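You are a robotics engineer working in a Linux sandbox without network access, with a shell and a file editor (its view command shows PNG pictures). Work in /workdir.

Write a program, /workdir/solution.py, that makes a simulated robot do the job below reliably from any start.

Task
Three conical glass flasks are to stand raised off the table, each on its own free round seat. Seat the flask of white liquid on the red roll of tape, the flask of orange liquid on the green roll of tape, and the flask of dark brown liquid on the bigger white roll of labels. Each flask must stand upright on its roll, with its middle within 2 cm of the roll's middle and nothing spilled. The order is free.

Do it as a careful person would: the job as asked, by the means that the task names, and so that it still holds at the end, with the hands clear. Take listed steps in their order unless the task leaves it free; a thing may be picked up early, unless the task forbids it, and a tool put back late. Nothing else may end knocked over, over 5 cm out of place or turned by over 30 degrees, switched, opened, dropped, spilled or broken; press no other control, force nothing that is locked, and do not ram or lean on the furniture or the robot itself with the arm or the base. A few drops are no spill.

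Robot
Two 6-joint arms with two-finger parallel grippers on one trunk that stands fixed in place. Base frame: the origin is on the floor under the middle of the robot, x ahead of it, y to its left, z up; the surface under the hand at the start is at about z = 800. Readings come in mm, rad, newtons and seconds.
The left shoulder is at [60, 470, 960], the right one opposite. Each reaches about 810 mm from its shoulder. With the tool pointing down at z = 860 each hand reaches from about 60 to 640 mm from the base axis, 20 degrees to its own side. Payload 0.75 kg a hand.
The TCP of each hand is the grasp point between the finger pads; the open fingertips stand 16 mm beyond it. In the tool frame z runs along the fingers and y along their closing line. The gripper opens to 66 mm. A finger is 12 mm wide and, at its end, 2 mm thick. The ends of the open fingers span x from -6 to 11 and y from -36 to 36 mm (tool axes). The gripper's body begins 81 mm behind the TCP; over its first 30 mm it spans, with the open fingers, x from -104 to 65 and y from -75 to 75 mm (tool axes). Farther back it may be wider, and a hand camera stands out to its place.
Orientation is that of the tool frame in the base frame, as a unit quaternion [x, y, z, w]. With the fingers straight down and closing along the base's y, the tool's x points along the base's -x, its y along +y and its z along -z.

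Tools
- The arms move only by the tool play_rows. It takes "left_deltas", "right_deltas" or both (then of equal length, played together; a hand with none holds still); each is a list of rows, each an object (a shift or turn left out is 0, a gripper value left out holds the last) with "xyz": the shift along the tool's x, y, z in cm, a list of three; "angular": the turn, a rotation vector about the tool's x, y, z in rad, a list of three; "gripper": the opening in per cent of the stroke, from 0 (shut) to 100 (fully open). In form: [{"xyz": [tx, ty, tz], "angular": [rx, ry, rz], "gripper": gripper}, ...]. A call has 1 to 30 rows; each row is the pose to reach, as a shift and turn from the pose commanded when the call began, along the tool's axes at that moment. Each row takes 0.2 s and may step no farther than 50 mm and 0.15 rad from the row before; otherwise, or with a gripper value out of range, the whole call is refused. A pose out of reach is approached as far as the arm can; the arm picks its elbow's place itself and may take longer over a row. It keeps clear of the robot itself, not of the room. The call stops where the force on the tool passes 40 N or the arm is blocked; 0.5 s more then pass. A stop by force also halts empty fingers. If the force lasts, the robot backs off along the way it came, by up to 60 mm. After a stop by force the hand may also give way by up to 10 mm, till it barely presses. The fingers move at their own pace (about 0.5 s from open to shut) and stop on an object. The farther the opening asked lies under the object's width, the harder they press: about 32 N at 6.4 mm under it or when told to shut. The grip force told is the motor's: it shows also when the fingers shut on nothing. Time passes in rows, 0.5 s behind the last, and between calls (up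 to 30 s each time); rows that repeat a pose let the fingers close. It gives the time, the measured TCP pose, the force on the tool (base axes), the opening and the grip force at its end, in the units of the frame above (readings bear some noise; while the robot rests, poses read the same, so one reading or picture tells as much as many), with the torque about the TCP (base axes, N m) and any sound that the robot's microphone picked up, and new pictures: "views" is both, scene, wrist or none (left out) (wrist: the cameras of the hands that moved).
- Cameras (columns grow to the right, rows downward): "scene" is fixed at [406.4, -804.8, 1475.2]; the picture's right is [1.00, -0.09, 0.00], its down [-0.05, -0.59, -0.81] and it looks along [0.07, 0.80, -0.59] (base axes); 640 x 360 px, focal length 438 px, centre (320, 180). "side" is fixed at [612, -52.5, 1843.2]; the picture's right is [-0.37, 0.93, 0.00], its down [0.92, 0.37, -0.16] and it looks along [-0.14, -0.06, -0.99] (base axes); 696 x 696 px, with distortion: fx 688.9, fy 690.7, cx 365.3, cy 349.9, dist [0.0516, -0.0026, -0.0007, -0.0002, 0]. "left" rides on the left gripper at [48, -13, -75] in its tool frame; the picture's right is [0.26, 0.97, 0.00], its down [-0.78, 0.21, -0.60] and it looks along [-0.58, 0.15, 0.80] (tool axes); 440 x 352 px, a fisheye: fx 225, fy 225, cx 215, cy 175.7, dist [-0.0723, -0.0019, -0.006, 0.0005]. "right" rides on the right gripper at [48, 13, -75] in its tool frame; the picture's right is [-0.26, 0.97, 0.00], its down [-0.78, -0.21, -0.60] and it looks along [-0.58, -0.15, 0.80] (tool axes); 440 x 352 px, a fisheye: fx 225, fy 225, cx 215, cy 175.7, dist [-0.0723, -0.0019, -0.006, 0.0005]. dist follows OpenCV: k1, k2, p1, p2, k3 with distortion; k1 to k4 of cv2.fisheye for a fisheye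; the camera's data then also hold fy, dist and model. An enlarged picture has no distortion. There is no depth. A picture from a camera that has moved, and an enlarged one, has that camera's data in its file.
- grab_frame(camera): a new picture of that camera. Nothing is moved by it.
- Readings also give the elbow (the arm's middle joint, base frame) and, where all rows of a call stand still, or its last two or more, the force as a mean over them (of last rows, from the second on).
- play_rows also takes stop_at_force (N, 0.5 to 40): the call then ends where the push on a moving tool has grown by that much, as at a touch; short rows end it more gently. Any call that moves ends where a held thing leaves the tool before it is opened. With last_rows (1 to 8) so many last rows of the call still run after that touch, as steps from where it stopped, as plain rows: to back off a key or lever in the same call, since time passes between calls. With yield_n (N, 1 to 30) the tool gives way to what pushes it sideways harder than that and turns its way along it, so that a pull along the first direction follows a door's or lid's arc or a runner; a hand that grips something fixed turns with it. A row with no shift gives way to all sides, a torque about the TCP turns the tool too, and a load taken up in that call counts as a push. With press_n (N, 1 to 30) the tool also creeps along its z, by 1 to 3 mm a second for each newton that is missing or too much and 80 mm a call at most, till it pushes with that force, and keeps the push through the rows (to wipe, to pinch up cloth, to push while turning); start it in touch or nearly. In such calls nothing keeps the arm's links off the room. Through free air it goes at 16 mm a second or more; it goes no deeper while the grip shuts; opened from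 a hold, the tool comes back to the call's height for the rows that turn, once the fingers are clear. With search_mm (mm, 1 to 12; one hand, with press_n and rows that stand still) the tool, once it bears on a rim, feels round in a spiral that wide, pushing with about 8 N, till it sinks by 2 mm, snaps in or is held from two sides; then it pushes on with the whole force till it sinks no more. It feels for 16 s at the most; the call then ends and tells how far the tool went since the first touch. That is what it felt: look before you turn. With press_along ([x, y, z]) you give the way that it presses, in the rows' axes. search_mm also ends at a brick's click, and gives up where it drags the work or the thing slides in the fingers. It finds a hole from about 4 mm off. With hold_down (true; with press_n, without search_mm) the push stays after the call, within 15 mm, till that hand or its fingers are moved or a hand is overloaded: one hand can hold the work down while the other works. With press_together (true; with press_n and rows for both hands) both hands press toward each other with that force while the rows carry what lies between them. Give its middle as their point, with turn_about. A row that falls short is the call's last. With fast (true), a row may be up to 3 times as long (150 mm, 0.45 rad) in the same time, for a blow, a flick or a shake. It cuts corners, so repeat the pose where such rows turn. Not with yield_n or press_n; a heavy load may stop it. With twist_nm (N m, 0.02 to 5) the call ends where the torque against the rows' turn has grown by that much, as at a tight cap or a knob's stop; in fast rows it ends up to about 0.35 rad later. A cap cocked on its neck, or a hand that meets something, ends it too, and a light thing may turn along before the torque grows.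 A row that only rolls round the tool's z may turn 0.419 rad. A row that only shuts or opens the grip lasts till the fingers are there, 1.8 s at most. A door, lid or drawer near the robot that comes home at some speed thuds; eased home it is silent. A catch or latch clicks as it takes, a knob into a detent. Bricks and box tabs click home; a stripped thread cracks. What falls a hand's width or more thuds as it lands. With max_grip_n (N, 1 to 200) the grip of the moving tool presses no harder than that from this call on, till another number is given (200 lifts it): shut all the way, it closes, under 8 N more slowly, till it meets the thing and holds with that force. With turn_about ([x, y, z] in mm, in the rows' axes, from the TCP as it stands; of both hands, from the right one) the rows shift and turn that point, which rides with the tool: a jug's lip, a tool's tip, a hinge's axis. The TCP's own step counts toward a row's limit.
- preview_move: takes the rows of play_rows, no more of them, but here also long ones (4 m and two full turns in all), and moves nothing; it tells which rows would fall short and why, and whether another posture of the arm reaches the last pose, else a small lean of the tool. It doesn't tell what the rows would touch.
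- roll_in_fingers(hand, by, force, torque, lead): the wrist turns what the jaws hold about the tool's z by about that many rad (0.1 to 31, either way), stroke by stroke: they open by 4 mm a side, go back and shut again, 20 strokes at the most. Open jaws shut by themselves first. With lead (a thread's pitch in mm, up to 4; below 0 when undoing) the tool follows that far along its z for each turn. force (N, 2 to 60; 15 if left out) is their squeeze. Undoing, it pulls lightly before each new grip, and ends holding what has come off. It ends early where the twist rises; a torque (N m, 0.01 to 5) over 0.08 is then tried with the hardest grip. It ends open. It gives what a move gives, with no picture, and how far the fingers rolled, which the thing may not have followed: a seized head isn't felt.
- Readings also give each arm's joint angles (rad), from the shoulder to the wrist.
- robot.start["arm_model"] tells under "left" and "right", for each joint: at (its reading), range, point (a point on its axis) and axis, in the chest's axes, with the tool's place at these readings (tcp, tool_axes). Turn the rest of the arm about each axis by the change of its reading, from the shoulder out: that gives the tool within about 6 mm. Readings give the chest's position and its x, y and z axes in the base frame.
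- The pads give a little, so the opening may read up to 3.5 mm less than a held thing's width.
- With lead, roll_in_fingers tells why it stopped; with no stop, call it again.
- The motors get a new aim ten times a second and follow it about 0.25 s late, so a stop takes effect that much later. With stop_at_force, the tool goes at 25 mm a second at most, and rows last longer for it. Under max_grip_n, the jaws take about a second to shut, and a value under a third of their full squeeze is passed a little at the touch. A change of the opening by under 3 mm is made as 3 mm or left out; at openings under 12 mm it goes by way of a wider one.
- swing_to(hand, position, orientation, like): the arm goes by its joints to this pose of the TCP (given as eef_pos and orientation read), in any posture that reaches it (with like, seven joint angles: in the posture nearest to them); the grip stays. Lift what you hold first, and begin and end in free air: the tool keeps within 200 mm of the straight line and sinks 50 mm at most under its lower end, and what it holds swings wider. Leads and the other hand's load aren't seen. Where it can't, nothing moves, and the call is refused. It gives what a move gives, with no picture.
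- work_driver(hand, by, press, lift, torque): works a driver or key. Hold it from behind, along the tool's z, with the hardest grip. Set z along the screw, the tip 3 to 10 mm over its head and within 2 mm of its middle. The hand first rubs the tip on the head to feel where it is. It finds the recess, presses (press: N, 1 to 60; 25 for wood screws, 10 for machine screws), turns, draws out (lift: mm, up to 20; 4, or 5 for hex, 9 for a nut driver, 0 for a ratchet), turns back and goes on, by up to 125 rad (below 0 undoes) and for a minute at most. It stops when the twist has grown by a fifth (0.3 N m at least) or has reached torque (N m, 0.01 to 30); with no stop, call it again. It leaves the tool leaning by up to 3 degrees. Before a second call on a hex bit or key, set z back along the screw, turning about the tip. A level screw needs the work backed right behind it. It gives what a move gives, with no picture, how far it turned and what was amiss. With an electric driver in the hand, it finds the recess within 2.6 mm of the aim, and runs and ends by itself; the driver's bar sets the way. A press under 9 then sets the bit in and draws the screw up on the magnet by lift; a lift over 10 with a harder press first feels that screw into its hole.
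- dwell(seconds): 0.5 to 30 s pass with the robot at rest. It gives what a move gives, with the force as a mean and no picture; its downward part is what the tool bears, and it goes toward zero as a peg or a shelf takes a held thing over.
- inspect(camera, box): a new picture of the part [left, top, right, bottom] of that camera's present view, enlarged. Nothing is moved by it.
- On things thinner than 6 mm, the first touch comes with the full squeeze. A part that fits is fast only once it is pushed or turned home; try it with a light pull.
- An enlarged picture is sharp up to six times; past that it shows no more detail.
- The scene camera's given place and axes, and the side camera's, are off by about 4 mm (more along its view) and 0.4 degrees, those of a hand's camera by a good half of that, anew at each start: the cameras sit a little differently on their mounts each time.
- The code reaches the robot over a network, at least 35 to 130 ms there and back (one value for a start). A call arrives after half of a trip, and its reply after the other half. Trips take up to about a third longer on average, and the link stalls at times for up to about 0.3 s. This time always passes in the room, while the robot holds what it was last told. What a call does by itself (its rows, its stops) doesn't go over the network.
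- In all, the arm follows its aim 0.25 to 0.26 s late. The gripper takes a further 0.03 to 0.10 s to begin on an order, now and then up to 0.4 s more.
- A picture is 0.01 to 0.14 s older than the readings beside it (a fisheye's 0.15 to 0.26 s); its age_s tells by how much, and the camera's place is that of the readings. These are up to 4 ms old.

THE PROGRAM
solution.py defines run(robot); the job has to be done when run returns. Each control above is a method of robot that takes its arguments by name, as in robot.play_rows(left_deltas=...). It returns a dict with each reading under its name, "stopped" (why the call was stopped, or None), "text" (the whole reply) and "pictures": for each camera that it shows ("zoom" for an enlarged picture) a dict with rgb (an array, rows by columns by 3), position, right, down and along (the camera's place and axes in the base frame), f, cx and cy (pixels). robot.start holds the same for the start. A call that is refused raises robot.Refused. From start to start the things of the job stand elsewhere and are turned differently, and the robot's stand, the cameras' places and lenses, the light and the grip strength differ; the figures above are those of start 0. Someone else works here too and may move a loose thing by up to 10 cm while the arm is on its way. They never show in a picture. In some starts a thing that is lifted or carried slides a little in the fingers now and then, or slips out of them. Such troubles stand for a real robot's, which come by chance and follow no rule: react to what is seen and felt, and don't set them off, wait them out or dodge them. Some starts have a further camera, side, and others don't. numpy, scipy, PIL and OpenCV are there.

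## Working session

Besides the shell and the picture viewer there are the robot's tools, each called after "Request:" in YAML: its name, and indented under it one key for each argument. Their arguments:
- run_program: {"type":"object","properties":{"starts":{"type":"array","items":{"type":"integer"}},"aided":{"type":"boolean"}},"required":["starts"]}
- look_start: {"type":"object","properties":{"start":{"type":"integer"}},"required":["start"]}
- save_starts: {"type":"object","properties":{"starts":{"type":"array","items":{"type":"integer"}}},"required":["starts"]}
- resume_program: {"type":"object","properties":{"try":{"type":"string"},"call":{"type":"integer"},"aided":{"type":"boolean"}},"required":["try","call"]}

Start 0 reads:
clock: 0.0
left_eef_pos: [349.3, 59.9, 1033.8]
left_orientation: [0.002, 1.0, 0.006, -0.004]
left_wrist_force: [-1.9, 0.6, -0.8]
left_wrist_torque: [-0.02, 0.02, 0.03]
left_gripper_width: 66.0
left_grip_force: 0.1
left_joint angles: [0.956, 0.557, 0.0, 0.845, 0.002, 1.754, 0.953]
left_elbow: [181.0, 299.0, 1183.0]
right_eef_pos: [292.8, -200.0, 1108.9]
right_orientation: [-0.001, 1.0, -0.004, -0.003]
right_wrist_force: [-0.4, -0.3, -0.5]
right_wrist_torque: [0.05, -0.04, -0.04]
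right_gripper_width: 66.0
right_grip_force: 0.0
right_joint angles: [0.86, 0.01, 0.0, 1.395, 0.0, 1.747, 0.857]
right_elbow: [101.1, -421.9, 1259.1]
chest position: [0.1, -0.0, 960.0]
chest axes: [[1.0, -0.0004, 0.0], [0.0004, 1.0, 0.0], [0.0, 0.0, 1.0]]
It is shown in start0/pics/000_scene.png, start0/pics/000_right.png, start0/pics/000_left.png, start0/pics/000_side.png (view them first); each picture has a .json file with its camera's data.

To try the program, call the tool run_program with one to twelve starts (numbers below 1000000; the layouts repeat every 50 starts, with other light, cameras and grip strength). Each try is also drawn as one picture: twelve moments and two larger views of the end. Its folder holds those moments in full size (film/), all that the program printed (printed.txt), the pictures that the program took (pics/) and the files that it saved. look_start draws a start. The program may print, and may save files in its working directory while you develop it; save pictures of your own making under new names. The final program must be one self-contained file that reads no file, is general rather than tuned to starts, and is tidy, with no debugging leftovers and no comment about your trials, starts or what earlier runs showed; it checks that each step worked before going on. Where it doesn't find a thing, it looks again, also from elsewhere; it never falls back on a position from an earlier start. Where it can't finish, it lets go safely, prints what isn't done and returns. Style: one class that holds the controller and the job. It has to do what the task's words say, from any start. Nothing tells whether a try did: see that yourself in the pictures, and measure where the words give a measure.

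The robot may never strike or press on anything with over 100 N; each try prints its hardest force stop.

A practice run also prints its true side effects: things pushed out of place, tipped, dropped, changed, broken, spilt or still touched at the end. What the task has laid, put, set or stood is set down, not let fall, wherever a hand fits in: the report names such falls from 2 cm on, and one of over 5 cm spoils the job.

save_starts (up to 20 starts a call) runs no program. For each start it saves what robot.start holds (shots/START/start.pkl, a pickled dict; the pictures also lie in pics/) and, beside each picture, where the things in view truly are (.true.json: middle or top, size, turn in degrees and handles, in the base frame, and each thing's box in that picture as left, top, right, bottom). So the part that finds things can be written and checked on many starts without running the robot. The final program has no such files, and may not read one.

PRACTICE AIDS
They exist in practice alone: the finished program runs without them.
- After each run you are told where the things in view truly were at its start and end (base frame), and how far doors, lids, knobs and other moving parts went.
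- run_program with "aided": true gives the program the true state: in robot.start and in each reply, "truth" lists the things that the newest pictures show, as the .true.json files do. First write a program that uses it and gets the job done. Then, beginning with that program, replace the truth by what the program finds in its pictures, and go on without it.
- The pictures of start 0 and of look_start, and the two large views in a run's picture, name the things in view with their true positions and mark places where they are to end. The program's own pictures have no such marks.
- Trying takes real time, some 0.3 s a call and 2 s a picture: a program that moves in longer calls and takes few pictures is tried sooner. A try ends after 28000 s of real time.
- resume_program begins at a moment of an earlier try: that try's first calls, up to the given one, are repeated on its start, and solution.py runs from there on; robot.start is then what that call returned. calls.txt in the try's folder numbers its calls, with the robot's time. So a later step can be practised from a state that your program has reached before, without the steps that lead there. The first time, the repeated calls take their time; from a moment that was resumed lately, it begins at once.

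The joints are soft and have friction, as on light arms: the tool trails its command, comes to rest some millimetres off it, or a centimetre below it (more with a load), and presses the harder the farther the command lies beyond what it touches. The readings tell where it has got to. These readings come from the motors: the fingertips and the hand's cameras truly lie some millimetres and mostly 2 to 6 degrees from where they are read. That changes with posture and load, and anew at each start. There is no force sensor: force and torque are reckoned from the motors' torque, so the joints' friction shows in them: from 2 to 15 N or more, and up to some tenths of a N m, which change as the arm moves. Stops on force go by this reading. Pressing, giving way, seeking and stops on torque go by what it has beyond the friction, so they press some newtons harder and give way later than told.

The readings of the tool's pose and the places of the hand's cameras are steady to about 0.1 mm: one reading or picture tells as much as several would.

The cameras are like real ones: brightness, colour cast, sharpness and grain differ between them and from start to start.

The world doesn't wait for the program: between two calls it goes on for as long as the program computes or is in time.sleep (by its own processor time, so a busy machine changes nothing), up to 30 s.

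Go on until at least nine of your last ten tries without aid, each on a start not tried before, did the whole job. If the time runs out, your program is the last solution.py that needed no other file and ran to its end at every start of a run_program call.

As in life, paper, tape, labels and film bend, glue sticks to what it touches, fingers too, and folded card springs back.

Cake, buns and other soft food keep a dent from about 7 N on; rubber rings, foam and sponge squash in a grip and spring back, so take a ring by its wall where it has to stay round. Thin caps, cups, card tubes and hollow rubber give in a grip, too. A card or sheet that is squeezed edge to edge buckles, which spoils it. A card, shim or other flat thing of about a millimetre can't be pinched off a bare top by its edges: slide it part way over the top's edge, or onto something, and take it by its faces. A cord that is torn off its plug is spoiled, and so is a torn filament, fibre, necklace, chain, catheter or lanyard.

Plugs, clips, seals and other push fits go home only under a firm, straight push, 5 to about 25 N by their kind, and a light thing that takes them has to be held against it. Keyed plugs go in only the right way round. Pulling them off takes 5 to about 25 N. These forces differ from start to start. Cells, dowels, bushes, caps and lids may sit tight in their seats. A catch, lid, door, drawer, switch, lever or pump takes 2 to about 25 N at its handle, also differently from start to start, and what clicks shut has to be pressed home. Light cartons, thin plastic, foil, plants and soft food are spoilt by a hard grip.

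```bash
cd /workdir; ls -laR . | head -50; cat start0/pics/*.json; nproc; python3 -c "import cv2, numpy, scipy; print(cv2.__version__, numpy.__version__, scipy.__version__)"
```

```text
.:
total 16
drwxr-xr-x  4 agent agent 4096 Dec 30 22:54 .
drwxr-xr-x 22 root  root  4096 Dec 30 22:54 ..
drwxr-xr-x  2 agent agent 4096 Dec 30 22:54 pics
drwxr-xr-x  3 agent agent 4096 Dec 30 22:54 start0

./pics:
total 8
drwxr-xr-x 2 agent agent 4096 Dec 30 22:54 .
drwxr-xr-x 4 agent agent 4096 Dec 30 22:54 ..

./start0:
total 12
drwxr-xr-x 3 agent agent 4096 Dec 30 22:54 .
drwxr-xr-x 4 agent agent 4096 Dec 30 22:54 ..
drwxr-xr-x 2 agent agent 4096 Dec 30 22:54 pics

./start0/pics:
total 1256
drwxr-xr-x 2 agent agent   4096 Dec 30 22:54 .
drwxr-xr-x 3 agent agent   4096 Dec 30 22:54 ..
-rw-r--r-- 1 agent agent    271 Jan  1  1970 000_left.json
-rw-r--r-- 1 agent agent 207679 Jan  1  1970 000_left.png
-rw-r--r-- 1 agent agent    276 Jan  1  1970 000_right.json
-rw-r--r-- 1 agent agent 209418 Jan  1  1970 000_right.png
-rw-r--r-- 1 agent agent    196 Jan  1  1970 000_scene.json
-rw-r--r-- 1 agent agent 334337 Jan  1  1970 000_scene.png
-rw-r--r-- 1 agent agent    276 Jan  1  1970 000_side.json
-rw-r--r-- 1 agent agent 503412 Jan  1  1970 000_side.png
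{"position": [302.5, 46.5, 1109.0], "right": [-0.2511, 0.9678, 0.0128], "down": [0.7812, 0.1949, 0.5932], "along": [0.5716, 0.1589, -0.805], "f": 225.0, "cx": 215.0, "cy": 175.7, "fy": 225.0, "dist": [-0.0723, -0.0019, -0.006, 0.0005], "model": "fisheye", "age_s": 0.225}{"position": [246.2, -186.4, 1183.7], "right": [0.2559, 0.9666, -0.0091], "down": [0.7785, -0.2005, 0.5948], "along": [0.5732, -0.1594, -0.8038], "f": 225.0, "cx": 215.0, "cy": 175.7, "fy": 225.0, "dist": [-0.0723, -0.0019, -0.006, 0.0005], "model": "fisheye", "age_s": 0.224}{"position": [406.4, -804.8, 1475.2], "right": [0.9958, -0.0919, 0.0], "down": [-0.0542, -0.587, -0.8078], "along": [0.0743, 0.8044, -0.5895], "f": 438.0, "cx": 320.0, "cy": 180.0, "age_s": 0.104}{"position": [612.0, -52.5, 1843.2], "right": [-0.3729, 0.9279, 0.0], "down": [0.9166, 0.3684, -0.1557], "along": [-0.1445, -0.0581, -0.9878], "f": 688.9, "cx": 365.3, "cy": 349.9, "fy": 690.7, "dist": [0.0516, -0.0026, -0.0007, -0.0002, 0], "model": "radial", "age_s": 0.119}2
4.12.0 2.3.5 1.16.1
```

View /workdir/start0/pics/000_scene.png

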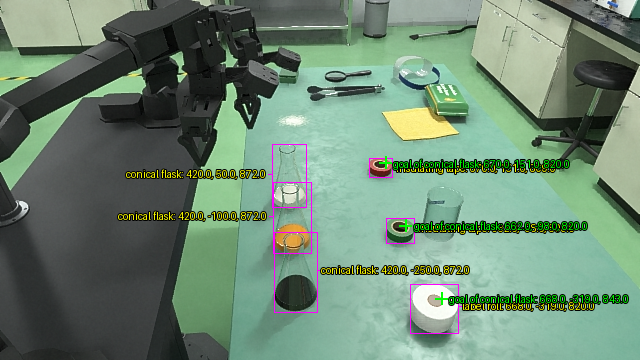

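View /workdir/start0/pics/000_side.png

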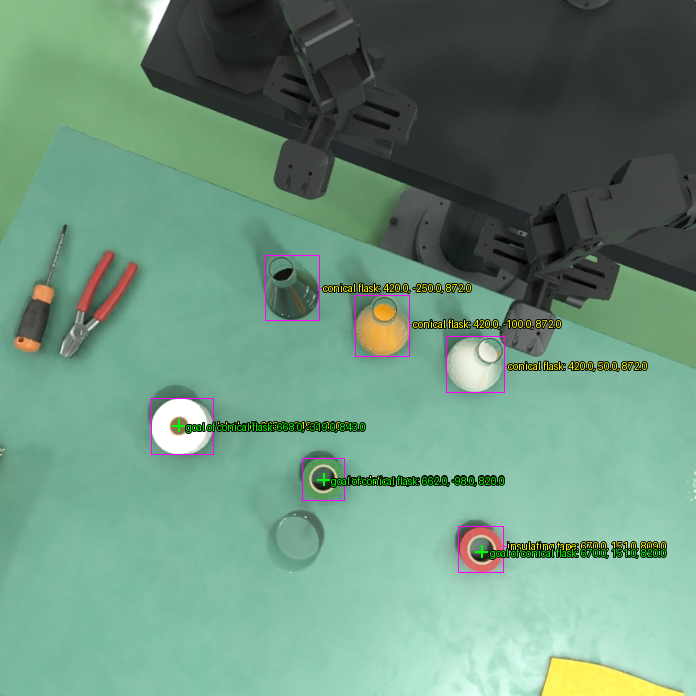

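View /workdir/start0/pics/000_left.png

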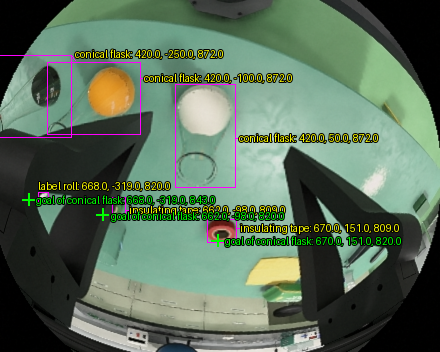

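View /workdir/start0/pics/000_right.png

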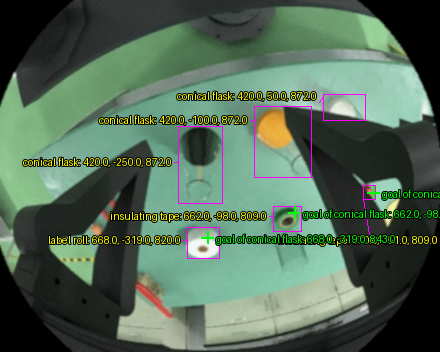

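Request:
save_starts:
  starts: [0,1,2,3,4,5,6,7,8,9,10,11,12,13,14,15,16,17,18,19]

```text
shots/0: start.pkl, pics/000_scene.true.json, pics/000_right.true.json, pics/000_left.true.json, pics/000_side.true.json
shots/1: start.pkl, pics/000_scene.true.json, pics/000_right.true.json, pics/000_left.true.json, pics/000_side.true.json
shots/2: start.pkl, pics/000_scene.true.json, pics/000_right.true.json, pics/000_left.true.json, pics/000_side.true.json
shots/3: start.pkl, pics/000_scene.true.json, pics/000_right.true.json, pics/000_left.true.json, pics/000_side.true.json
shots/4: start.pkl, pics/000_scene.true.json, pics/000_right.true.json, pics/000_left.true.json, pics/000_side.true.json
shots/5: start.pkl, pics/000_scene.true.json, pics/000_right.true.json, pics/000_left.true.json, pics/000_side.true.json
shots/6: start.pkl, pics/000_scene.true.json, pics/000_right.true.json, pics/000_left.true.json, pics/000_side.true.json
shots/7: start.pkl, pics/000_scene.true.json, pics/000_right.true.json, pics/000_left.true.json, pics/000_side.true.json
shots/8: start.pkl, pics/000_scene.true.json, pics/000_right.true.json, pics/000_left.true.json, pics/000_side.true.json
shots/9: start.pkl, pics/000_scene.true.json, pics/000_right.true.json, pics/000_left.true.json, pics/000_side.true.json
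shots/10: start.pkl, pics/000_scene.true.json, pics/000_right.true.json, pics/000_left.true.json, pics/000_side.true.json
shots/11: start.pkl, pics/000_scene.true.json, pics/000_right.true.json, pics/000_left.true.json, pics/000_side.true.json
shots/12: start.pkl, pics/000_scene.true.json, pics/000_right.true.json, pics/000_left.true.json, pics/000_side.true.json
shots/13: start.pkl, pics/000_scene.true.json, pics/000_right.true.json, pics/000_left.true.json, pics/000_side.true.json
shots/14: start.pkl, pics/000_scene.true.json, pics/000_right.true.json, pics/000_left.true.json, pics/000_side.true.json
shots/15: start.pkl, pics/000_scene.true.json, pics/000_right.true.json, pics/000_left.true.json, pics/000_side.true.json
shots/16: start.pkl, pics/000_scene.true.json, pics/000_right.true.json, pics/000_left.true.json, pics/000_side.true.json
shots/17: start.pkl, pics/000_scene.true.json, pics/000_right.true.json, pics/000_left.true.json, pics/000_side.true.json
shots/18: start.pkl, pics/000_scene.true.json, pics/000_right.true.json, pics/000_left.true.json, pics/000_side.true.json
shots/19: start.pkl, pics/000_scene.true.json, pics/000_right.true.json, pics/000_left.true.json, pics/000_side.true.json
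```

```bash
cd /workdir; ls shots shots/0 shots/0/pics; cat shots/0/pics/*scene*.true.json
```

```text
shots:
0
1
10
11
12
13
14
15
16
17
18
19
2
3
4
5
6
7
8
9

shots/0:
pics
start.pkl

shots/0/pics:
000_left.json
000_left.png
000_left.true.json
000_right.json
000_right.png
000_right.true.json
000_scene.json
000_scene.png
000_scene.true.json
000_side.json
000_side.png
000_side.true.json
{"time_s": 0.0, "things": [{"name": "conical flask", "centre": [420.0, 50.0, 872.0], "size": [84.0, 84.0, 145.0], "yaw": 180.0, "tilt": 0, "foot_top_z": [800.0, 945.0], "box": [272, 144, 306, 207]}, {"name": "insulating tape", "centre": [670.0, 151.0, 809.0], "size": [62.0, 62.0, 19.0], "yaw": 8.0, "tilt": 0, "foot_top_z": [800.0, 819.0], "box": [369, 158, 392, 177]}, {"name": "conical flask", "centre": [420.0, -100.0, 872.0], "size": [84.0, 84.0, 145.0], "yaw": 180.0, "tilt": 0, "foot_top_z": [800.0, 945.0], "box": [273, 182, 311, 253]}, {"name": "insulating tape", "centre": [662.0, -98.0, 809.0], "size": [62.0, 62.0, 19.0], "yaw": -16.0, "tilt": 0, "foot_top_z": [800.0, 819.0], "box": [386, 218, 414, 243]}, {"name": "conical flask", "centre": [420.0, -250.0, 872.0], "size": [84.0, 84.0, 145.0], "yaw": 180.0, "tilt": 0, "foot_top_z": [800.0, 945.0], "box": [274, 232, 317, 312]}, {"name": "label roll", "centre": [668.0, -319.0, 820.0], "size": [80.0, 80.0, 40.0], "yaw": 169.0, "tilt": 0, "foot_top_z": [800.0, 840.0], "box": [410, 284, 458, 333]}]}
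```

Request:
save_starts:
  starts: [20,21,22,23,24,25,26,27,28,29,30,31,32,33,34,35,36,37,38,39]

```text
shots/20: start.pkl, pics/000_scene.true.json, pics/000_right.true.json, pics/000_left.true.json, pics/000_side.true.json
shots/21: start.pkl, pics/000_scene.true.json, pics/000_right.true.json, pics/000_left.true.json, pics/000_side.true.json
shots/22: start.pkl, pics/000_scene.true.json, pics/000_right.true.json, pics/000_left.true.json, pics/000_side.true.json
shots/23: start.pkl, pics/000_scene.true.json, pics/000_right.true.json, pics/000_left.true.json, pics/000_side.true.json
shots/24: start.pkl, pics/000_scene.true.json, pics/000_right.true.json, pics/000_left.true.json, pics/000_side.true.json
shots/25: start.pkl, pics/000_scene.true.json, pics/000_right.true.json, pics/000_left.true.json, pics/000_side.true.json
shots/26: start.pkl, pics/000_scene.true.json, pics/000_right.true.json, pics/000_left.true.json, pics/000_side.true.json
shots/27: start.pkl, pics/000_scene.true.json, pics/000_right.true.json, pics/000_left.true.json, pics/000_side.true.json
shots/28: start.pkl, pics/000_scene.true.json, pics/000_right.true.json, pics/000_left.true.json, pics/000_side.true.json
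shots/29: start.pkl, pics/000_scene.true.json, pics/000_right.true.json, pics/000_left.true.json, pics/000_side.true.json
shots/30: start.pkl, pics/000_scene.true.json, pics/000_right.true.json, pics/000_left.true.json, pics/000_side.true.json
shots/31: start.pkl, pics/000_scene.true.json, pics/000_right.true.json, pics/000_left.true.json, pics/000_side.true.json
shots/32: start.pkl, pics/000_scene.true.json, pics/000_right.true.json, pics/000_left.true.json, pics/000_side.true.json
shots/33: start.pkl, pics/000_scene.true.json, pics/000_right.true.json, pics/000_left.true.json, pics/000_side.true.json
shots/34: start.pkl, pics/000_scene.true.json, pics/000_right.true.json, pics/000_left.true.json, pics/000_side.true.json
shots/35: start.pkl, pics/000_scene.true.json, pics/000_right.true.json, pics/000_left.true.json, pics/000_side.true.json
shots/36: start.pkl, pics/000_scene.true.json, pics/000_right.true.json, pics/000_left.true.json, pics/000_side.true.json
shots/37: start.pkl, pics/000_scene.true.json, pics/000_right.true.json, pics/000_left.true.json, pics/000_side.true.json
shots/38: start.pkl, pics/000_scene.true.json, pics/000_right.true.json, pics/000_left.true.json, pics/000_side.true.json
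shots/39: start.pkl, pics/000_scene.true.json, pics/000_right.true.json, pics/000_left.true.json, pics/000_side.true.json
```

```bash
cd /workdir; cat > show.py <<'E'
import pickle, json, numpy as np, pprint
s=pickle.load(open('shots/0/start.pkl','rb'))
for k,v in s.items():
    if k=='pictures':
        for c,p in v.items(): print(c,{a:(b.shape if a=='rgb' else b) for a,b in p.items()})
    else: print(k, v)
for i in range(20):
    t=json.load(open(f'shots/{i}/pics/000_scene.true.json'))
    s=pickle.load(open(f'shots/{i}/start.pkl','rb'))
    print(i, s['left_eef_pos'], s['right_eef_pos'], s['chest position'], s['pictures']['scene']['position'], s['pictures']['scene']['f'], list(s['pictures']))
    for th in t['things']: print('    ',th['name'],th['centre'],th['size'],th['foot_top_z'])
E
python3 show.py
```

```text
stopped None
text clock: 0.0
left_eef_pos: [349.3, 59.9, 1033.8]
left_orientation: [0.002, 1.0, 0.006, -0.004]
left_wrist_force: [-1.9, 0.6, -0.8]
left_wrist_torque: [-0.02, 0.02, 0.03]
left_gripper_width: 66.0
left_grip_force: 0.1
left_joint angles: [0.956, 0.557, 0.0, 0.845, 0.002, 1.754, 0.953]
left_elbow: [181.0, 299.0, 1183.0]
right_eef_pos: [292.8, -200.0, 1108.9]
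right_orientation: [-0.001, 1.0, -0.004, -0.003]
right_wrist_force: [-0.4, -0.3, -0.5]
right_wrist_torque: [0.05, -0.04, -0.04]
right_gripper_width: 66.0
right_grip_force: 0.0
right_joint angles: [0.86, 0.01, 0.0, 1.395, 0.0, 1.747, 0.857]
right_elbow: [101.1, -421.9, 1259.1]
chest position: [0.1, -0.0, 960.0]
chest axes: [[1.0, -0.0004, 0.0], [0.0004, 1.0, 0.0], [0.0, 0.0, 1.0]]
clock 0.0
left_eef_pos [349.3, 59.9, 1033.8]
left_orientation [0.002, 1.0, 0.006, -0.004]
left_wrist_force [-1.9, 0.6, -0.8]
left_wrist_torque [-0.02, 0.02, 0.03]
left_gripper_width 66.0
left_grip_force 0.1
left_joint angles [0.956, 0.557, 0.0, 0.845, 0.002, 1.754, 0.953]
left_elbow [181.0, 299.0, 1183.0]
right_eef_pos [292.8, -200.0, 1108.9]
right_orientation [-0.001, 1.0, -0.004, -0.003]
right_wrist_force [-0.4, -0.3, -0.5]
right_wrist_torque [0.05, -0.04, -0.04]
right_gripper_width 66.0
right_grip_force 0.0
right_joint angles [0.86, 0.01, 0.0, 1.395, 0.0, 1.747, 0.857]
right_elbow [101.1, -421.9, 1259.1]
chest position [0.1, -0.0, 960.0]
chest axes [[1.0, -0.0004, 0.0], [0.0004, 1.0, 0.0], [0.0, 0.0, 1.0]]
scene {'position': array([ 406.4, -804.8, 1475.2]), 'right': array([ 0.9958, -0.0919,  0.    ]), 'down': array([-0.0542, -0.587 , -0.8078]), 'along': array([ 0.0743,  0.8044, -0.5895]), 'f': 438.0, 'cx': 320.0, 'cy': 180.0, 'age_s': 0.104, 'rgb': (360, 640, 3)}
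right {'position': array([ 246.2, -186.4, 1183.7]), 'right': array([ 0.2559,  0.9666, -0.0091]), 'down': array([ 0.7785, -0.2005,  0.5948]), 'along': array([ 0.5732, -0.1594, -0.8038]), 'f': 225.0, 'cx': 215.0, 'cy': 175.7, 'fy': 225.0, 'dist': array([-0.0723, -0.0019, -0.006 ,  0.0005]), 'model': 'fisheye', 'age_s': 0.224, 'rgb': (352, 440, 3)}
left {'position': array([ 302.5,   46.5, 1109. ]), 'right': array([-0.2511,  0.9678,  0.0128]), 'down': array([0.7812, 0.1949, 0.5932]), 'along': array([ 0.5716,  0.1589, -0.805 ]), 'f': 225.0, 'cx': 215.0, 'cy': 175.7, 'fy': 225.0, 'dist': array([-0.0723, -0.0019, -0.006 ,  0.0005]), 'model': 'fisheye', 'age_s': 0.225, 'rgb': (352, 440, 3)}
side {'position': array([ 612. ,  -52.5, 1843.2]), 'right': array([-0.3729,  0.9279,  0.    ]), 'down': array([ 0.9166,  0.3684, -0.1557]), 'along': array([-0.1445, -0.0581, -0.9878]), 'f': 688.9, 'cx': 365.3, 'cy': 349.9, 'fy': 690.7, 'dist': array([ 0.0516, -0.0026, -0.0007, -0.0002,  0.    ]), 'model': 'radial', 'age_s': 0.119, 'rgb': (696, 696, 3)}
arm_model {'left': {'at': [0.95644, 0.55641, 0.0, 0.84544, 0.00105, 1.75458, 0.9526], 'range': [[-3.05433, 3.05433], [-1.81514, 1.22173], [0.0, 0.0], [0.03491, 3.10669], [-3.05433, 3.05433], [-1.8326, 2.19911], [-3.05433, 3.05433]], 'point': [[60.0, 470.0, -48.1], [60.0, 470.0, 0.0], [60.0, 470.0, 0.0], [180.5, 299.2, 223.3], [294.1, 138.1, 256.9], [350.9, 57.5, 273.7], [350.0, 58.8, 169.0]], 'axis': [[0.0, 0.0, -1.0], [0.8172, 0.5764, 0.0], [0.0, 0.0, 0.0], [0.8172, 0.5764, 0.0], [-0.5682, 0.8055, -0.1681], [0.8172, 0.5763, -0.001], [0.0094, -0.0116, 0.9999]], 'slides': [False, False, False, False, False, False, False], 'tcp': [349.2, 59.9, 74.0], 'tool_axes': [[-1.0, 0.0033, 0.0086], [0.0034, 0.9999, 0.0116], [-0.0086, 0.0116, -0.9999]]}, 'right':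 {'at': [0.85975, 0.011, 0.0, 1.39469, -0.00017, 1.74638, 0.85713], 'range': [[-3.05433, 3.05433], [-1.81514, 1.22173], [0.0, 0.0], [0.03491, 3.10669], [-3.05433, 3.05433], [-1.8326, 2.19911], [-3.05433, 3.05433]], 'point': [[60.0, -470.0, -48.0], [60.0, -470.0, 0.0], [60.0, -470.0, 0.0], [101.0, -422.4, 299.3], [229.7, -272.9, 332.2], [294.1, -198.2, 348.7], [293.4, -199.0, 243.9]], 'axis': [[0.0, 0.0, 1.0], [-0.7577, 0.6526, 0.0], [0.0, 0.0, 0.0], [-0.7577, 0.6526, 0.0], [0.6437, 0.7474, 0.1644], [-0.7577, 0.6526, -0.0002], [-0.0066, -0.008, -0.9999]], 'slides': [False, False, False, False, False, False, False], 'tcp': [292.9, -199.7, 148.9], 'tool_axes': [[-1.0, -0.0019, 0.0058], [-0.002, 1.0, -0.008], [-0.0058, -0.008, -1.0]]}}
0 [349.3, 59.9, 1033.8] [292.8, -200.0, 1108.9] [0.1, -0.0, 960.0] [ 406.4 -804.8 1475.2] 438.0 ['scene', 'right', 'left', 'side']
     conical flask [420.0, 50.0, 872.0] [84.0, 84.0, 145.0] [800.0, 945.0]
     insulating tape [670.0, 151.0, 809.0] [62.0, 62.0, 19.0] [800.0, 819.0]
     conical flask [420.0, -100.0, 872.0] [84.0, 84.0, 145.0] [800.0, 945.0]
     insulating tape [662.0, -98.0, 809.0] [62.0, 62.0, 19.0] [800.0, 819.0]
     conical flask [420.0, -250.0, 872.0] [84.0, 84.0, 145.0] [800.0, 945.0]
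     label roll [668.0, -319.0, 820.0] [80.0, 80.0, 40.0] [800.0, 840.0]
1 [319.6, 153.3, 1070.0] [273.3, -96.6, 1090.1] [0.1, -0.0, 960.1] [ 887.8 -397.4 1548.5] 413.8 ['scene', 'right', 'left', 'side']
     conical flask [420.0, 150.0, 872.0] [84.0, 84.0, 145.0] [800.0, 945.0]
     insulating tape [470.0, 267.0, 809.0] [62.0, 62.0, 19.0] [800.0, 819.0]
     conical flask [420.0, 0.0, 872.0] [84.0, 84.0, 145.0] [800.0, 945.0]
     insulating tape [581.0, 24.0, 809.0] [62.0, 62.0, 19.0] [800.0, 819.0]
     conical flask [420.0, -150.0, 872.0] [84.0, 84.0, 145.0] [800.0, 945.0]
     label roll [551.0, -288.0, 820.0] [80.0, 80.0, 40.0] [800.0, 840.0]
2 [320.8, 149.2, 1035.8] [369.7, -196.9, 1036.2] [0.0, 0.1, 959.9] [ 940.    91.8 1592.9] 440.7 ['scene', 'right', 'left', 'side']
     conical flask [420.0, 150.0, 872.0] [84.0, 84.0, 145.0] [800.0, 945.0]
     insulating tape [541.0, 105.0, 809.0] [62.0, 62.0, 19.0] [800.0, 819.0]
     conical flask [420.0, 0.0, 872.0] [84.0, 84.0, 145.0] [800.0, 945.0]
     insulating tape [610.0, -10.0, 809.0] [62.0, 62.0, 19.0] [800.0, 819.0]
     conical flask [420.0, -150.0, 872.0] [84.0, 84.0, 145.0] [800.0, 945.0]
     label roll [661.0, -175.0, 820.0] [80.0, 80.0, 40.0] [800.0, 840.0]
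     pliers [550.0, -428.0, 808.0] [173.0, 40.0, 16.0] [798.0, 817.0]
     cross screwdriver [550.0, -500.0, 815.0] [204.0, 34.0, 31.0] [800.0, 831.0]
3 [326.2, 138.4, 1036.2] [320.6, -150.4, 1035.8] [-0.0, -0.1, 959.8] [ 880.3  456.1 1504.1] 417.2 ['scene', 'right', 'left', 'side']
     conical flask [470.0, 150.0, 872.0] [84.0, 84.0, 145.0] [800.0, 945.0]
     insulating tape [629.0, 162.0, 809.0] [62.0, 62.0, 19.0] [800.0, 819.0]
     conical flask [470.0, 0.0, 872.0] [84.0, 84.0, 145.0] [800.0, 945.0]
     insulating tape [623.0, 22.0, 809.0] [62.0, 62.0, 19.0] [800.0, 819.0]
     conical flask [470.0, -150.0, 872.0] [84.0, 84.0, 145.0] [800.0, 945.0]
     label roll [730.0, -215.0, 820.0] [80.0, 80.0, 40.0] [800.0, 840.0]
     pliers [600.0, -428.0, 808.0] [173.0, 40.0, 16.0] [798.0, 817.0]
4 [348.6, 65.1, 1034.2] [314.7, -162.4, 1036.3] [-0.1, 0.0, 960.2] [ 868.8  452.5 1482.7] 373.0 ['scene', 'right', 'left', 'side']
     conical flask [420.0, 100.0, 872.0] [84.0, 84.0, 145.0] [800.0, 945.0]
     insulating tape [661.0, 105.0, 809.0] [62.0, 62.0, 19.0] [800.0, 819.0]
     conical flask [420.0, -50.0, 872.0] [84.0, 84.0, 145.0] [800.0, 945.0]
     insulating tape [525.0, -134.0, 809.0] [62.0, 62.0, 19.0] [800.0, 819.0]
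     conical flask [420.0, -200.0, 872.0] [84.0, 84.0, 145.0] [800.0, 945.0]
     label roll [551.0, -293.0, 820.0] [80.0, 80.0, 40.0] [800.0, 840.0]
5 [301.6, 186.3, 1108.4] [276.4, -87.7, 1068.7] [-0.2, -0.0, 959.9] [ 869.2 -255.9 1442.8] 456.7 ['scene', 'right', 'left', 'side']
     conical flask [420.0, 200.0, 872.0] [84.0, 84.0, 145.0] [800.0, 945.0]
     insulating tape [520.0, 122.0, 809.0] [62.0, 62.0, 19.0] [800.0, 819.0]
     conical flask [420.0, 50.0, 872.0] [84.0, 84.0, 145.0] [800.0, 945.0]
     insulating tape [568.0, 33.0, 809.0] [62.0, 62.0, 19.0] [800.0, 819.0]
     conical flask [420.0, -100.0, 872.0] [84.0, 84.0, 145.0] [800.0, 945.0]
     label roll [524.0, -74.0, 820.0] [80.0, 80.0, 40.0] [800.0, 840.0]
6 [337.6, 106.0, 1035.7] [317.0, -157.3, 1065.2] [-0.0, -0.1, 960.1] [ 985.6  293.2 1528.3] 391.0 ['scene', 'right', 'left', 'side']
     conical flask [420.0, 50.0, 872.0] [84.0, 84.0, 145.0] [800.0, 945.0]
     insulating tape [660.0, 151.0, 809.0] [62.0, 62.0, 19.0] [800.0, 819.0]
     conical flask [420.0, -100.0, 872.0] [84.0, 84.0, 145.0] [800.0, 945.0]
     insulating tape [531.0, 35.0, 809.0] [62.0, 62.0, 19.0] [800.0, 819.0]
     conical flask [420.0, -250.0, 872.0] [84.0, 84.0, 145.0] [800.0, 945.0]
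     label roll [674.0, -191.0, 820.0] [80.0, 80.0, 40.0] [800.0, 840.0]
7 [323.0, 145.7, 1064.6] [320.6, -150.4, 1036.3] [-0.1, -0.0, 960.0] [ 493.8  637.7 1564.8] 408.6 ['scene', 'right', 'left', 'side']
     conical flask [420.0, 150.0, 872.0] [84.0, 84.0, 145.0] [800.0, 945.0]
     insulating tape [628.0, 255.0, 809.0] [62.0, 62.0, 19.0] [800.0, 819.0]
     conical flask [420.0, 0.0, 872.0] [84.0, 84.0, 145.0] [800.0, 945.0]
     insulating tape [576.0, -106.0, 809.0] [62.0, 62.0, 19.0] [800.0, 819.0]
     conical flask [420.0, -150.0, 872.0] [84.0, 84.0, 145.0] [800.0, 945.0]
     label roll [689.0, -104.0, 820.0] [80.0, 80.0, 40.0] [800.0, 840.0]
     pliers [550.0, -428.0, 808.0] [173.0, 40.0, 16.0] [798.0, 817.0]
8 [343.5, 87.1, 1035.5] [300.4, -187.5, 1091.4] [0.0, -0.0, 960.1] [ 896.4 -438.  1519.5] 395.4 ['scene', 'right', 'left', 'side']
     conical flask [420.0, 100.0, 872.0] [84.0, 84.0, 145.0] [800.0, 945.0]
     insulating tape [529.0, 58.0, 809.0] [62.0, 62.0, 19.0] [800.0, 819.0]
     conical flask [420.0, -50.0, 872.0] [84.0, 84.0, 145.0] [800.0, 945.0]
     insulating tape [548.0, -64.0, 809.0] [62.0, 62.0, 19.0] [800.0, 819.0]
     conical flask [420.0, -200.0, 872.0] [84.0, 84.0, 145.0] [800.0, 945.0]
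     label roll [620.0, -263.0, 820.0] [80.0, 80.0, 40.0] [800.0, 840.0]
9 [267.3, 113.9, 1077.7] [279.4, -78.3, 1069.8] [0.0, 0.1, 959.9] [ 978.   503.2 1414.2] 394.2 ['scene', 'right', 'left', 'side']
     conical flask [420.0, 150.0, 872.0] [84.0, 84.0, 145.0] [800.0, 945.0]
     insulating tape [598.0, 256.0, 809.0] [62.0, 62.0, 19.0] [800.0, 819.0]
     conical flask [420.0, 0.0, 872.0] [84.0, 84.0, 145.0] [800.0, 945.0]
     insulating tape [656.0, 61.0, 809.0] [62.0, 62.0, 19.0] [800.0, 819.0]
     conical flask [420.0, -150.0, 872.0] [84.0, 84.0, 145.0] [800.0, 945.0]
     label roll [649.0, -216.0, 820.0] [80.0, 80.0, 40.0] [800.0, 840.0]
10 [355.6, 221.0, 1075.5] [281.1, -71.9, 1074.9] [0.0, -0.2, 959.9] [1110.5 -399.9 1794.8] 494.5 ['scene', 'right', 'left', 'side']
     conical flask [420.0, 150.0, 872.0] [84.0, 84.0, 145.0] [800.0, 945.0]
     insulating tape [503.0, 250.0, 809.0] [62.0, 62.0, 19.0] [800.0, 819.0]
     conical flask [420.0, 0.0, 872.0] [84.0, 84.0, 145.0] [800.0, 945.0]
     insulating tape [532.0, 131.0, 809.0] [62.0, 62.0, 19.0] [800.0, 819.0]
     conical flask [420.0, -150.0, 872.0] [84.0, 84.0, 145.0] [800.0, 945.0]
     label roll [615.0, -178.0, 820.0] [80.0, 80.0, 40.0] [800.0, 840.0]
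11 [325.2, 140.7, 1035.6] [343.8, -82.7, 1034.7] [0.2, -0.1, 960.0] [ 702.1  658.6 1459.7] 420.7 ['scene', 'right', 'left', 'side']
     conical flask [420.0, 150.0, 872.0] [84.0, 84.0, 145.0] [800.0, 945.0]
     insulating tape [617.0, 230.0, 809.0] [62.0, 62.0, 19.0] [800.0, 819.0]
     conical flask [420.0, 0.0, 872.0] [84.0, 84.0, 145.0] [800.0, 945.0]
     insulating tape [551.0, 53.0, 809.0] [62.0, 62.0, 19.0] [800.0, 819.0]
     conical flask [420.0, -150.0, 872.0] [84.0, 84.0, 145.0] [800.0, 945.0]
     label roll [628.0, -62.0, 820.0] [80.0, 80.0, 40.0] [800.0, 840.0]
12 [304.9, 181.2, 1086.0] [284.0, -57.6, 1056.1] [0.1, -0.0, 960.0] [1102.5  455.  1437.5] 378.0 ['scene', 'right', 'left', 'side']
     conical flask [470.0, 200.0, 872.0] [84.0, 84.0, 145.0] [800.0, 945.0]
     insulating tape [671.0, 318.0, 809.0] [62.0, 62.0, 19.0] [800.0, 819.0]
     conical flask [470.0, 50.0, 872.0] [84.0, 84.0, 145.0] [800.0, 945.0]
     insulating tape [686.0, 111.0, 809.0] [62.0, 62.0, 19.0] [800.0, 819.0]
     conical flask [470.0, -100.0, 872.0] [84.0, 84.0, 145.0] [800.0, 945.0]
     label roll [521.0, -208.0, 820.0] [80.0, 80.0, 40.0] [800.0, 840.0]
13 [352.2, 689.2, 1085.3] [296.6, -193.9, 1121.3] [0.1, 0.1, 960.1] [1144.9  341.2 1697.2] 443.8 ['scene', 'right', 'left', 'side']
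     conical flask [470.0, 100.0, 872.0] [84.0, 84.0, 145.0] [800.0, 945.0]
     insulating tape [560.0, 173.0, 809.0] [62.0, 62.0, 19.0] [800.0, 819.0]
     conical flask [470.0, -50.0, 872.0] [84.0, 84.0, 145.0] [800.0, 945.0]
     insulating tape [657.0, -98.0, 809.0] [62.0, 62.0, 19.0] [800.0, 819.0]
     conical flask [470.0, -200.0, 872.0] [84.0, 84.0, 145.0] [800.0, 945.0]
     label roll [641.0, -263.0, 820.0] [80.0, 80.0, 40.0] [800.0, 840.0]Traceback (most recent call last):
  File "/workdir/show.py", line 11, in <module>
    for th in t['things']: print('    ',th['name'],th['centre'],th['size'],th['foot_top_z'])
                                                                ~~^^^^^^^^
KeyError: 'size'
```

Request:
save_starts:
  starts: [40,41,42,43,44,45,46,47,48,49,50,51,52,53,54,55,56,57,58,59]

```text
shots/40: start.pkl, pics/000_scene.true.json, pics/000_right.true.json, pics/000_left.true.json, pics/000_side.true.json
shots/41: start.pkl, pics/000_scene.true.json, pics/000_right.true.json, pics/000_left.true.json, pics/000_side.true.json
shots/42: start.pkl, pics/000_scene.true.json, pics/000_right.true.json, pics/000_left.true.json, pics/000_side.true.json
shots/43: start.pkl, pics/000_scene.true.json, pics/000_right.true.json, pics/000_left.true.json, pics/000_side.true.json
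shots/44: start.pkl, pics/000_scene.true.json, pics/000_right.true.json, pics/000_left.true.json, pics/000_side.true.json
shots/45: start.pkl, pics/000_scene.true.json, pics/000_right.true.json, pics/000_left.true.json, pics/000_side.true.json
shots/46: start.pkl, pics/000_scene.true.json, pics/000_right.true.json, pics/000_left.true.json, pics/000_side.true.json
shots/47: start.pkl, pics/000_scene.true.json, pics/000_right.true.json, pics/000_left.true.json, pics/000_side.true.json
shots/48: start.pkl, pics/000_scene.true.json, pics/000_right.true.json, pics/000_left.true.json, pics/000_side.true.json
shots/49: start.pkl, pics/000_scene.true.json, pics/000_right.true.json, pics/000_left.true.json, pics/000_side.true.json
shots/50: start.pkl, pics/000_scene.true.json, pics/000_right.true.json, pics/000_left.true.json, pics/000_side.true.json
shots/51: start.pkl, pics/000_scene.true.json, pics/000_right.true.json, pics/000_left.true.json, pics/000_side.true.json
shots/52: start.pkl, pics/000_scene.true.json, pics/000_right.true.json, pics/000_left.true.json, pics/000_side.true.json
shots/53: start.pkl, pics/000_scene.true.json, pics/000_right.true.json, pics/000_left.true.json, pics/000_side.true.json
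shots/54: start.pkl, pics/000_scene.true.json, pics/000_right.true.json, pics/000_left.true.json, pics/000_side.true.json
shots/55: start.pkl, pics/000_scene.true.json, pics/000_right.true.json, pics/000_left.true.json, pics/000_side.true.json
shots/56: start.pkl, pics/000_scene.true.json, pics/000_right.true.json, pics/000_left.true.json, pics/000_side.true.json
shots/57: start.pkl, pics/000_scene.true.json, pics/000_right.true.json, pics/000_left.true.json, pics/000_side.true.json
shots/58: start.pkl, pics/000_scene.true.json, pics/000_right.true.json, pics/000_left.true.json, pics/000_side.true.json
shots/59: start.pkl, pics/000_scene.true.json, pics/000_right.true.json, pics/000_left.true.json, pics/000_side.true.json
```

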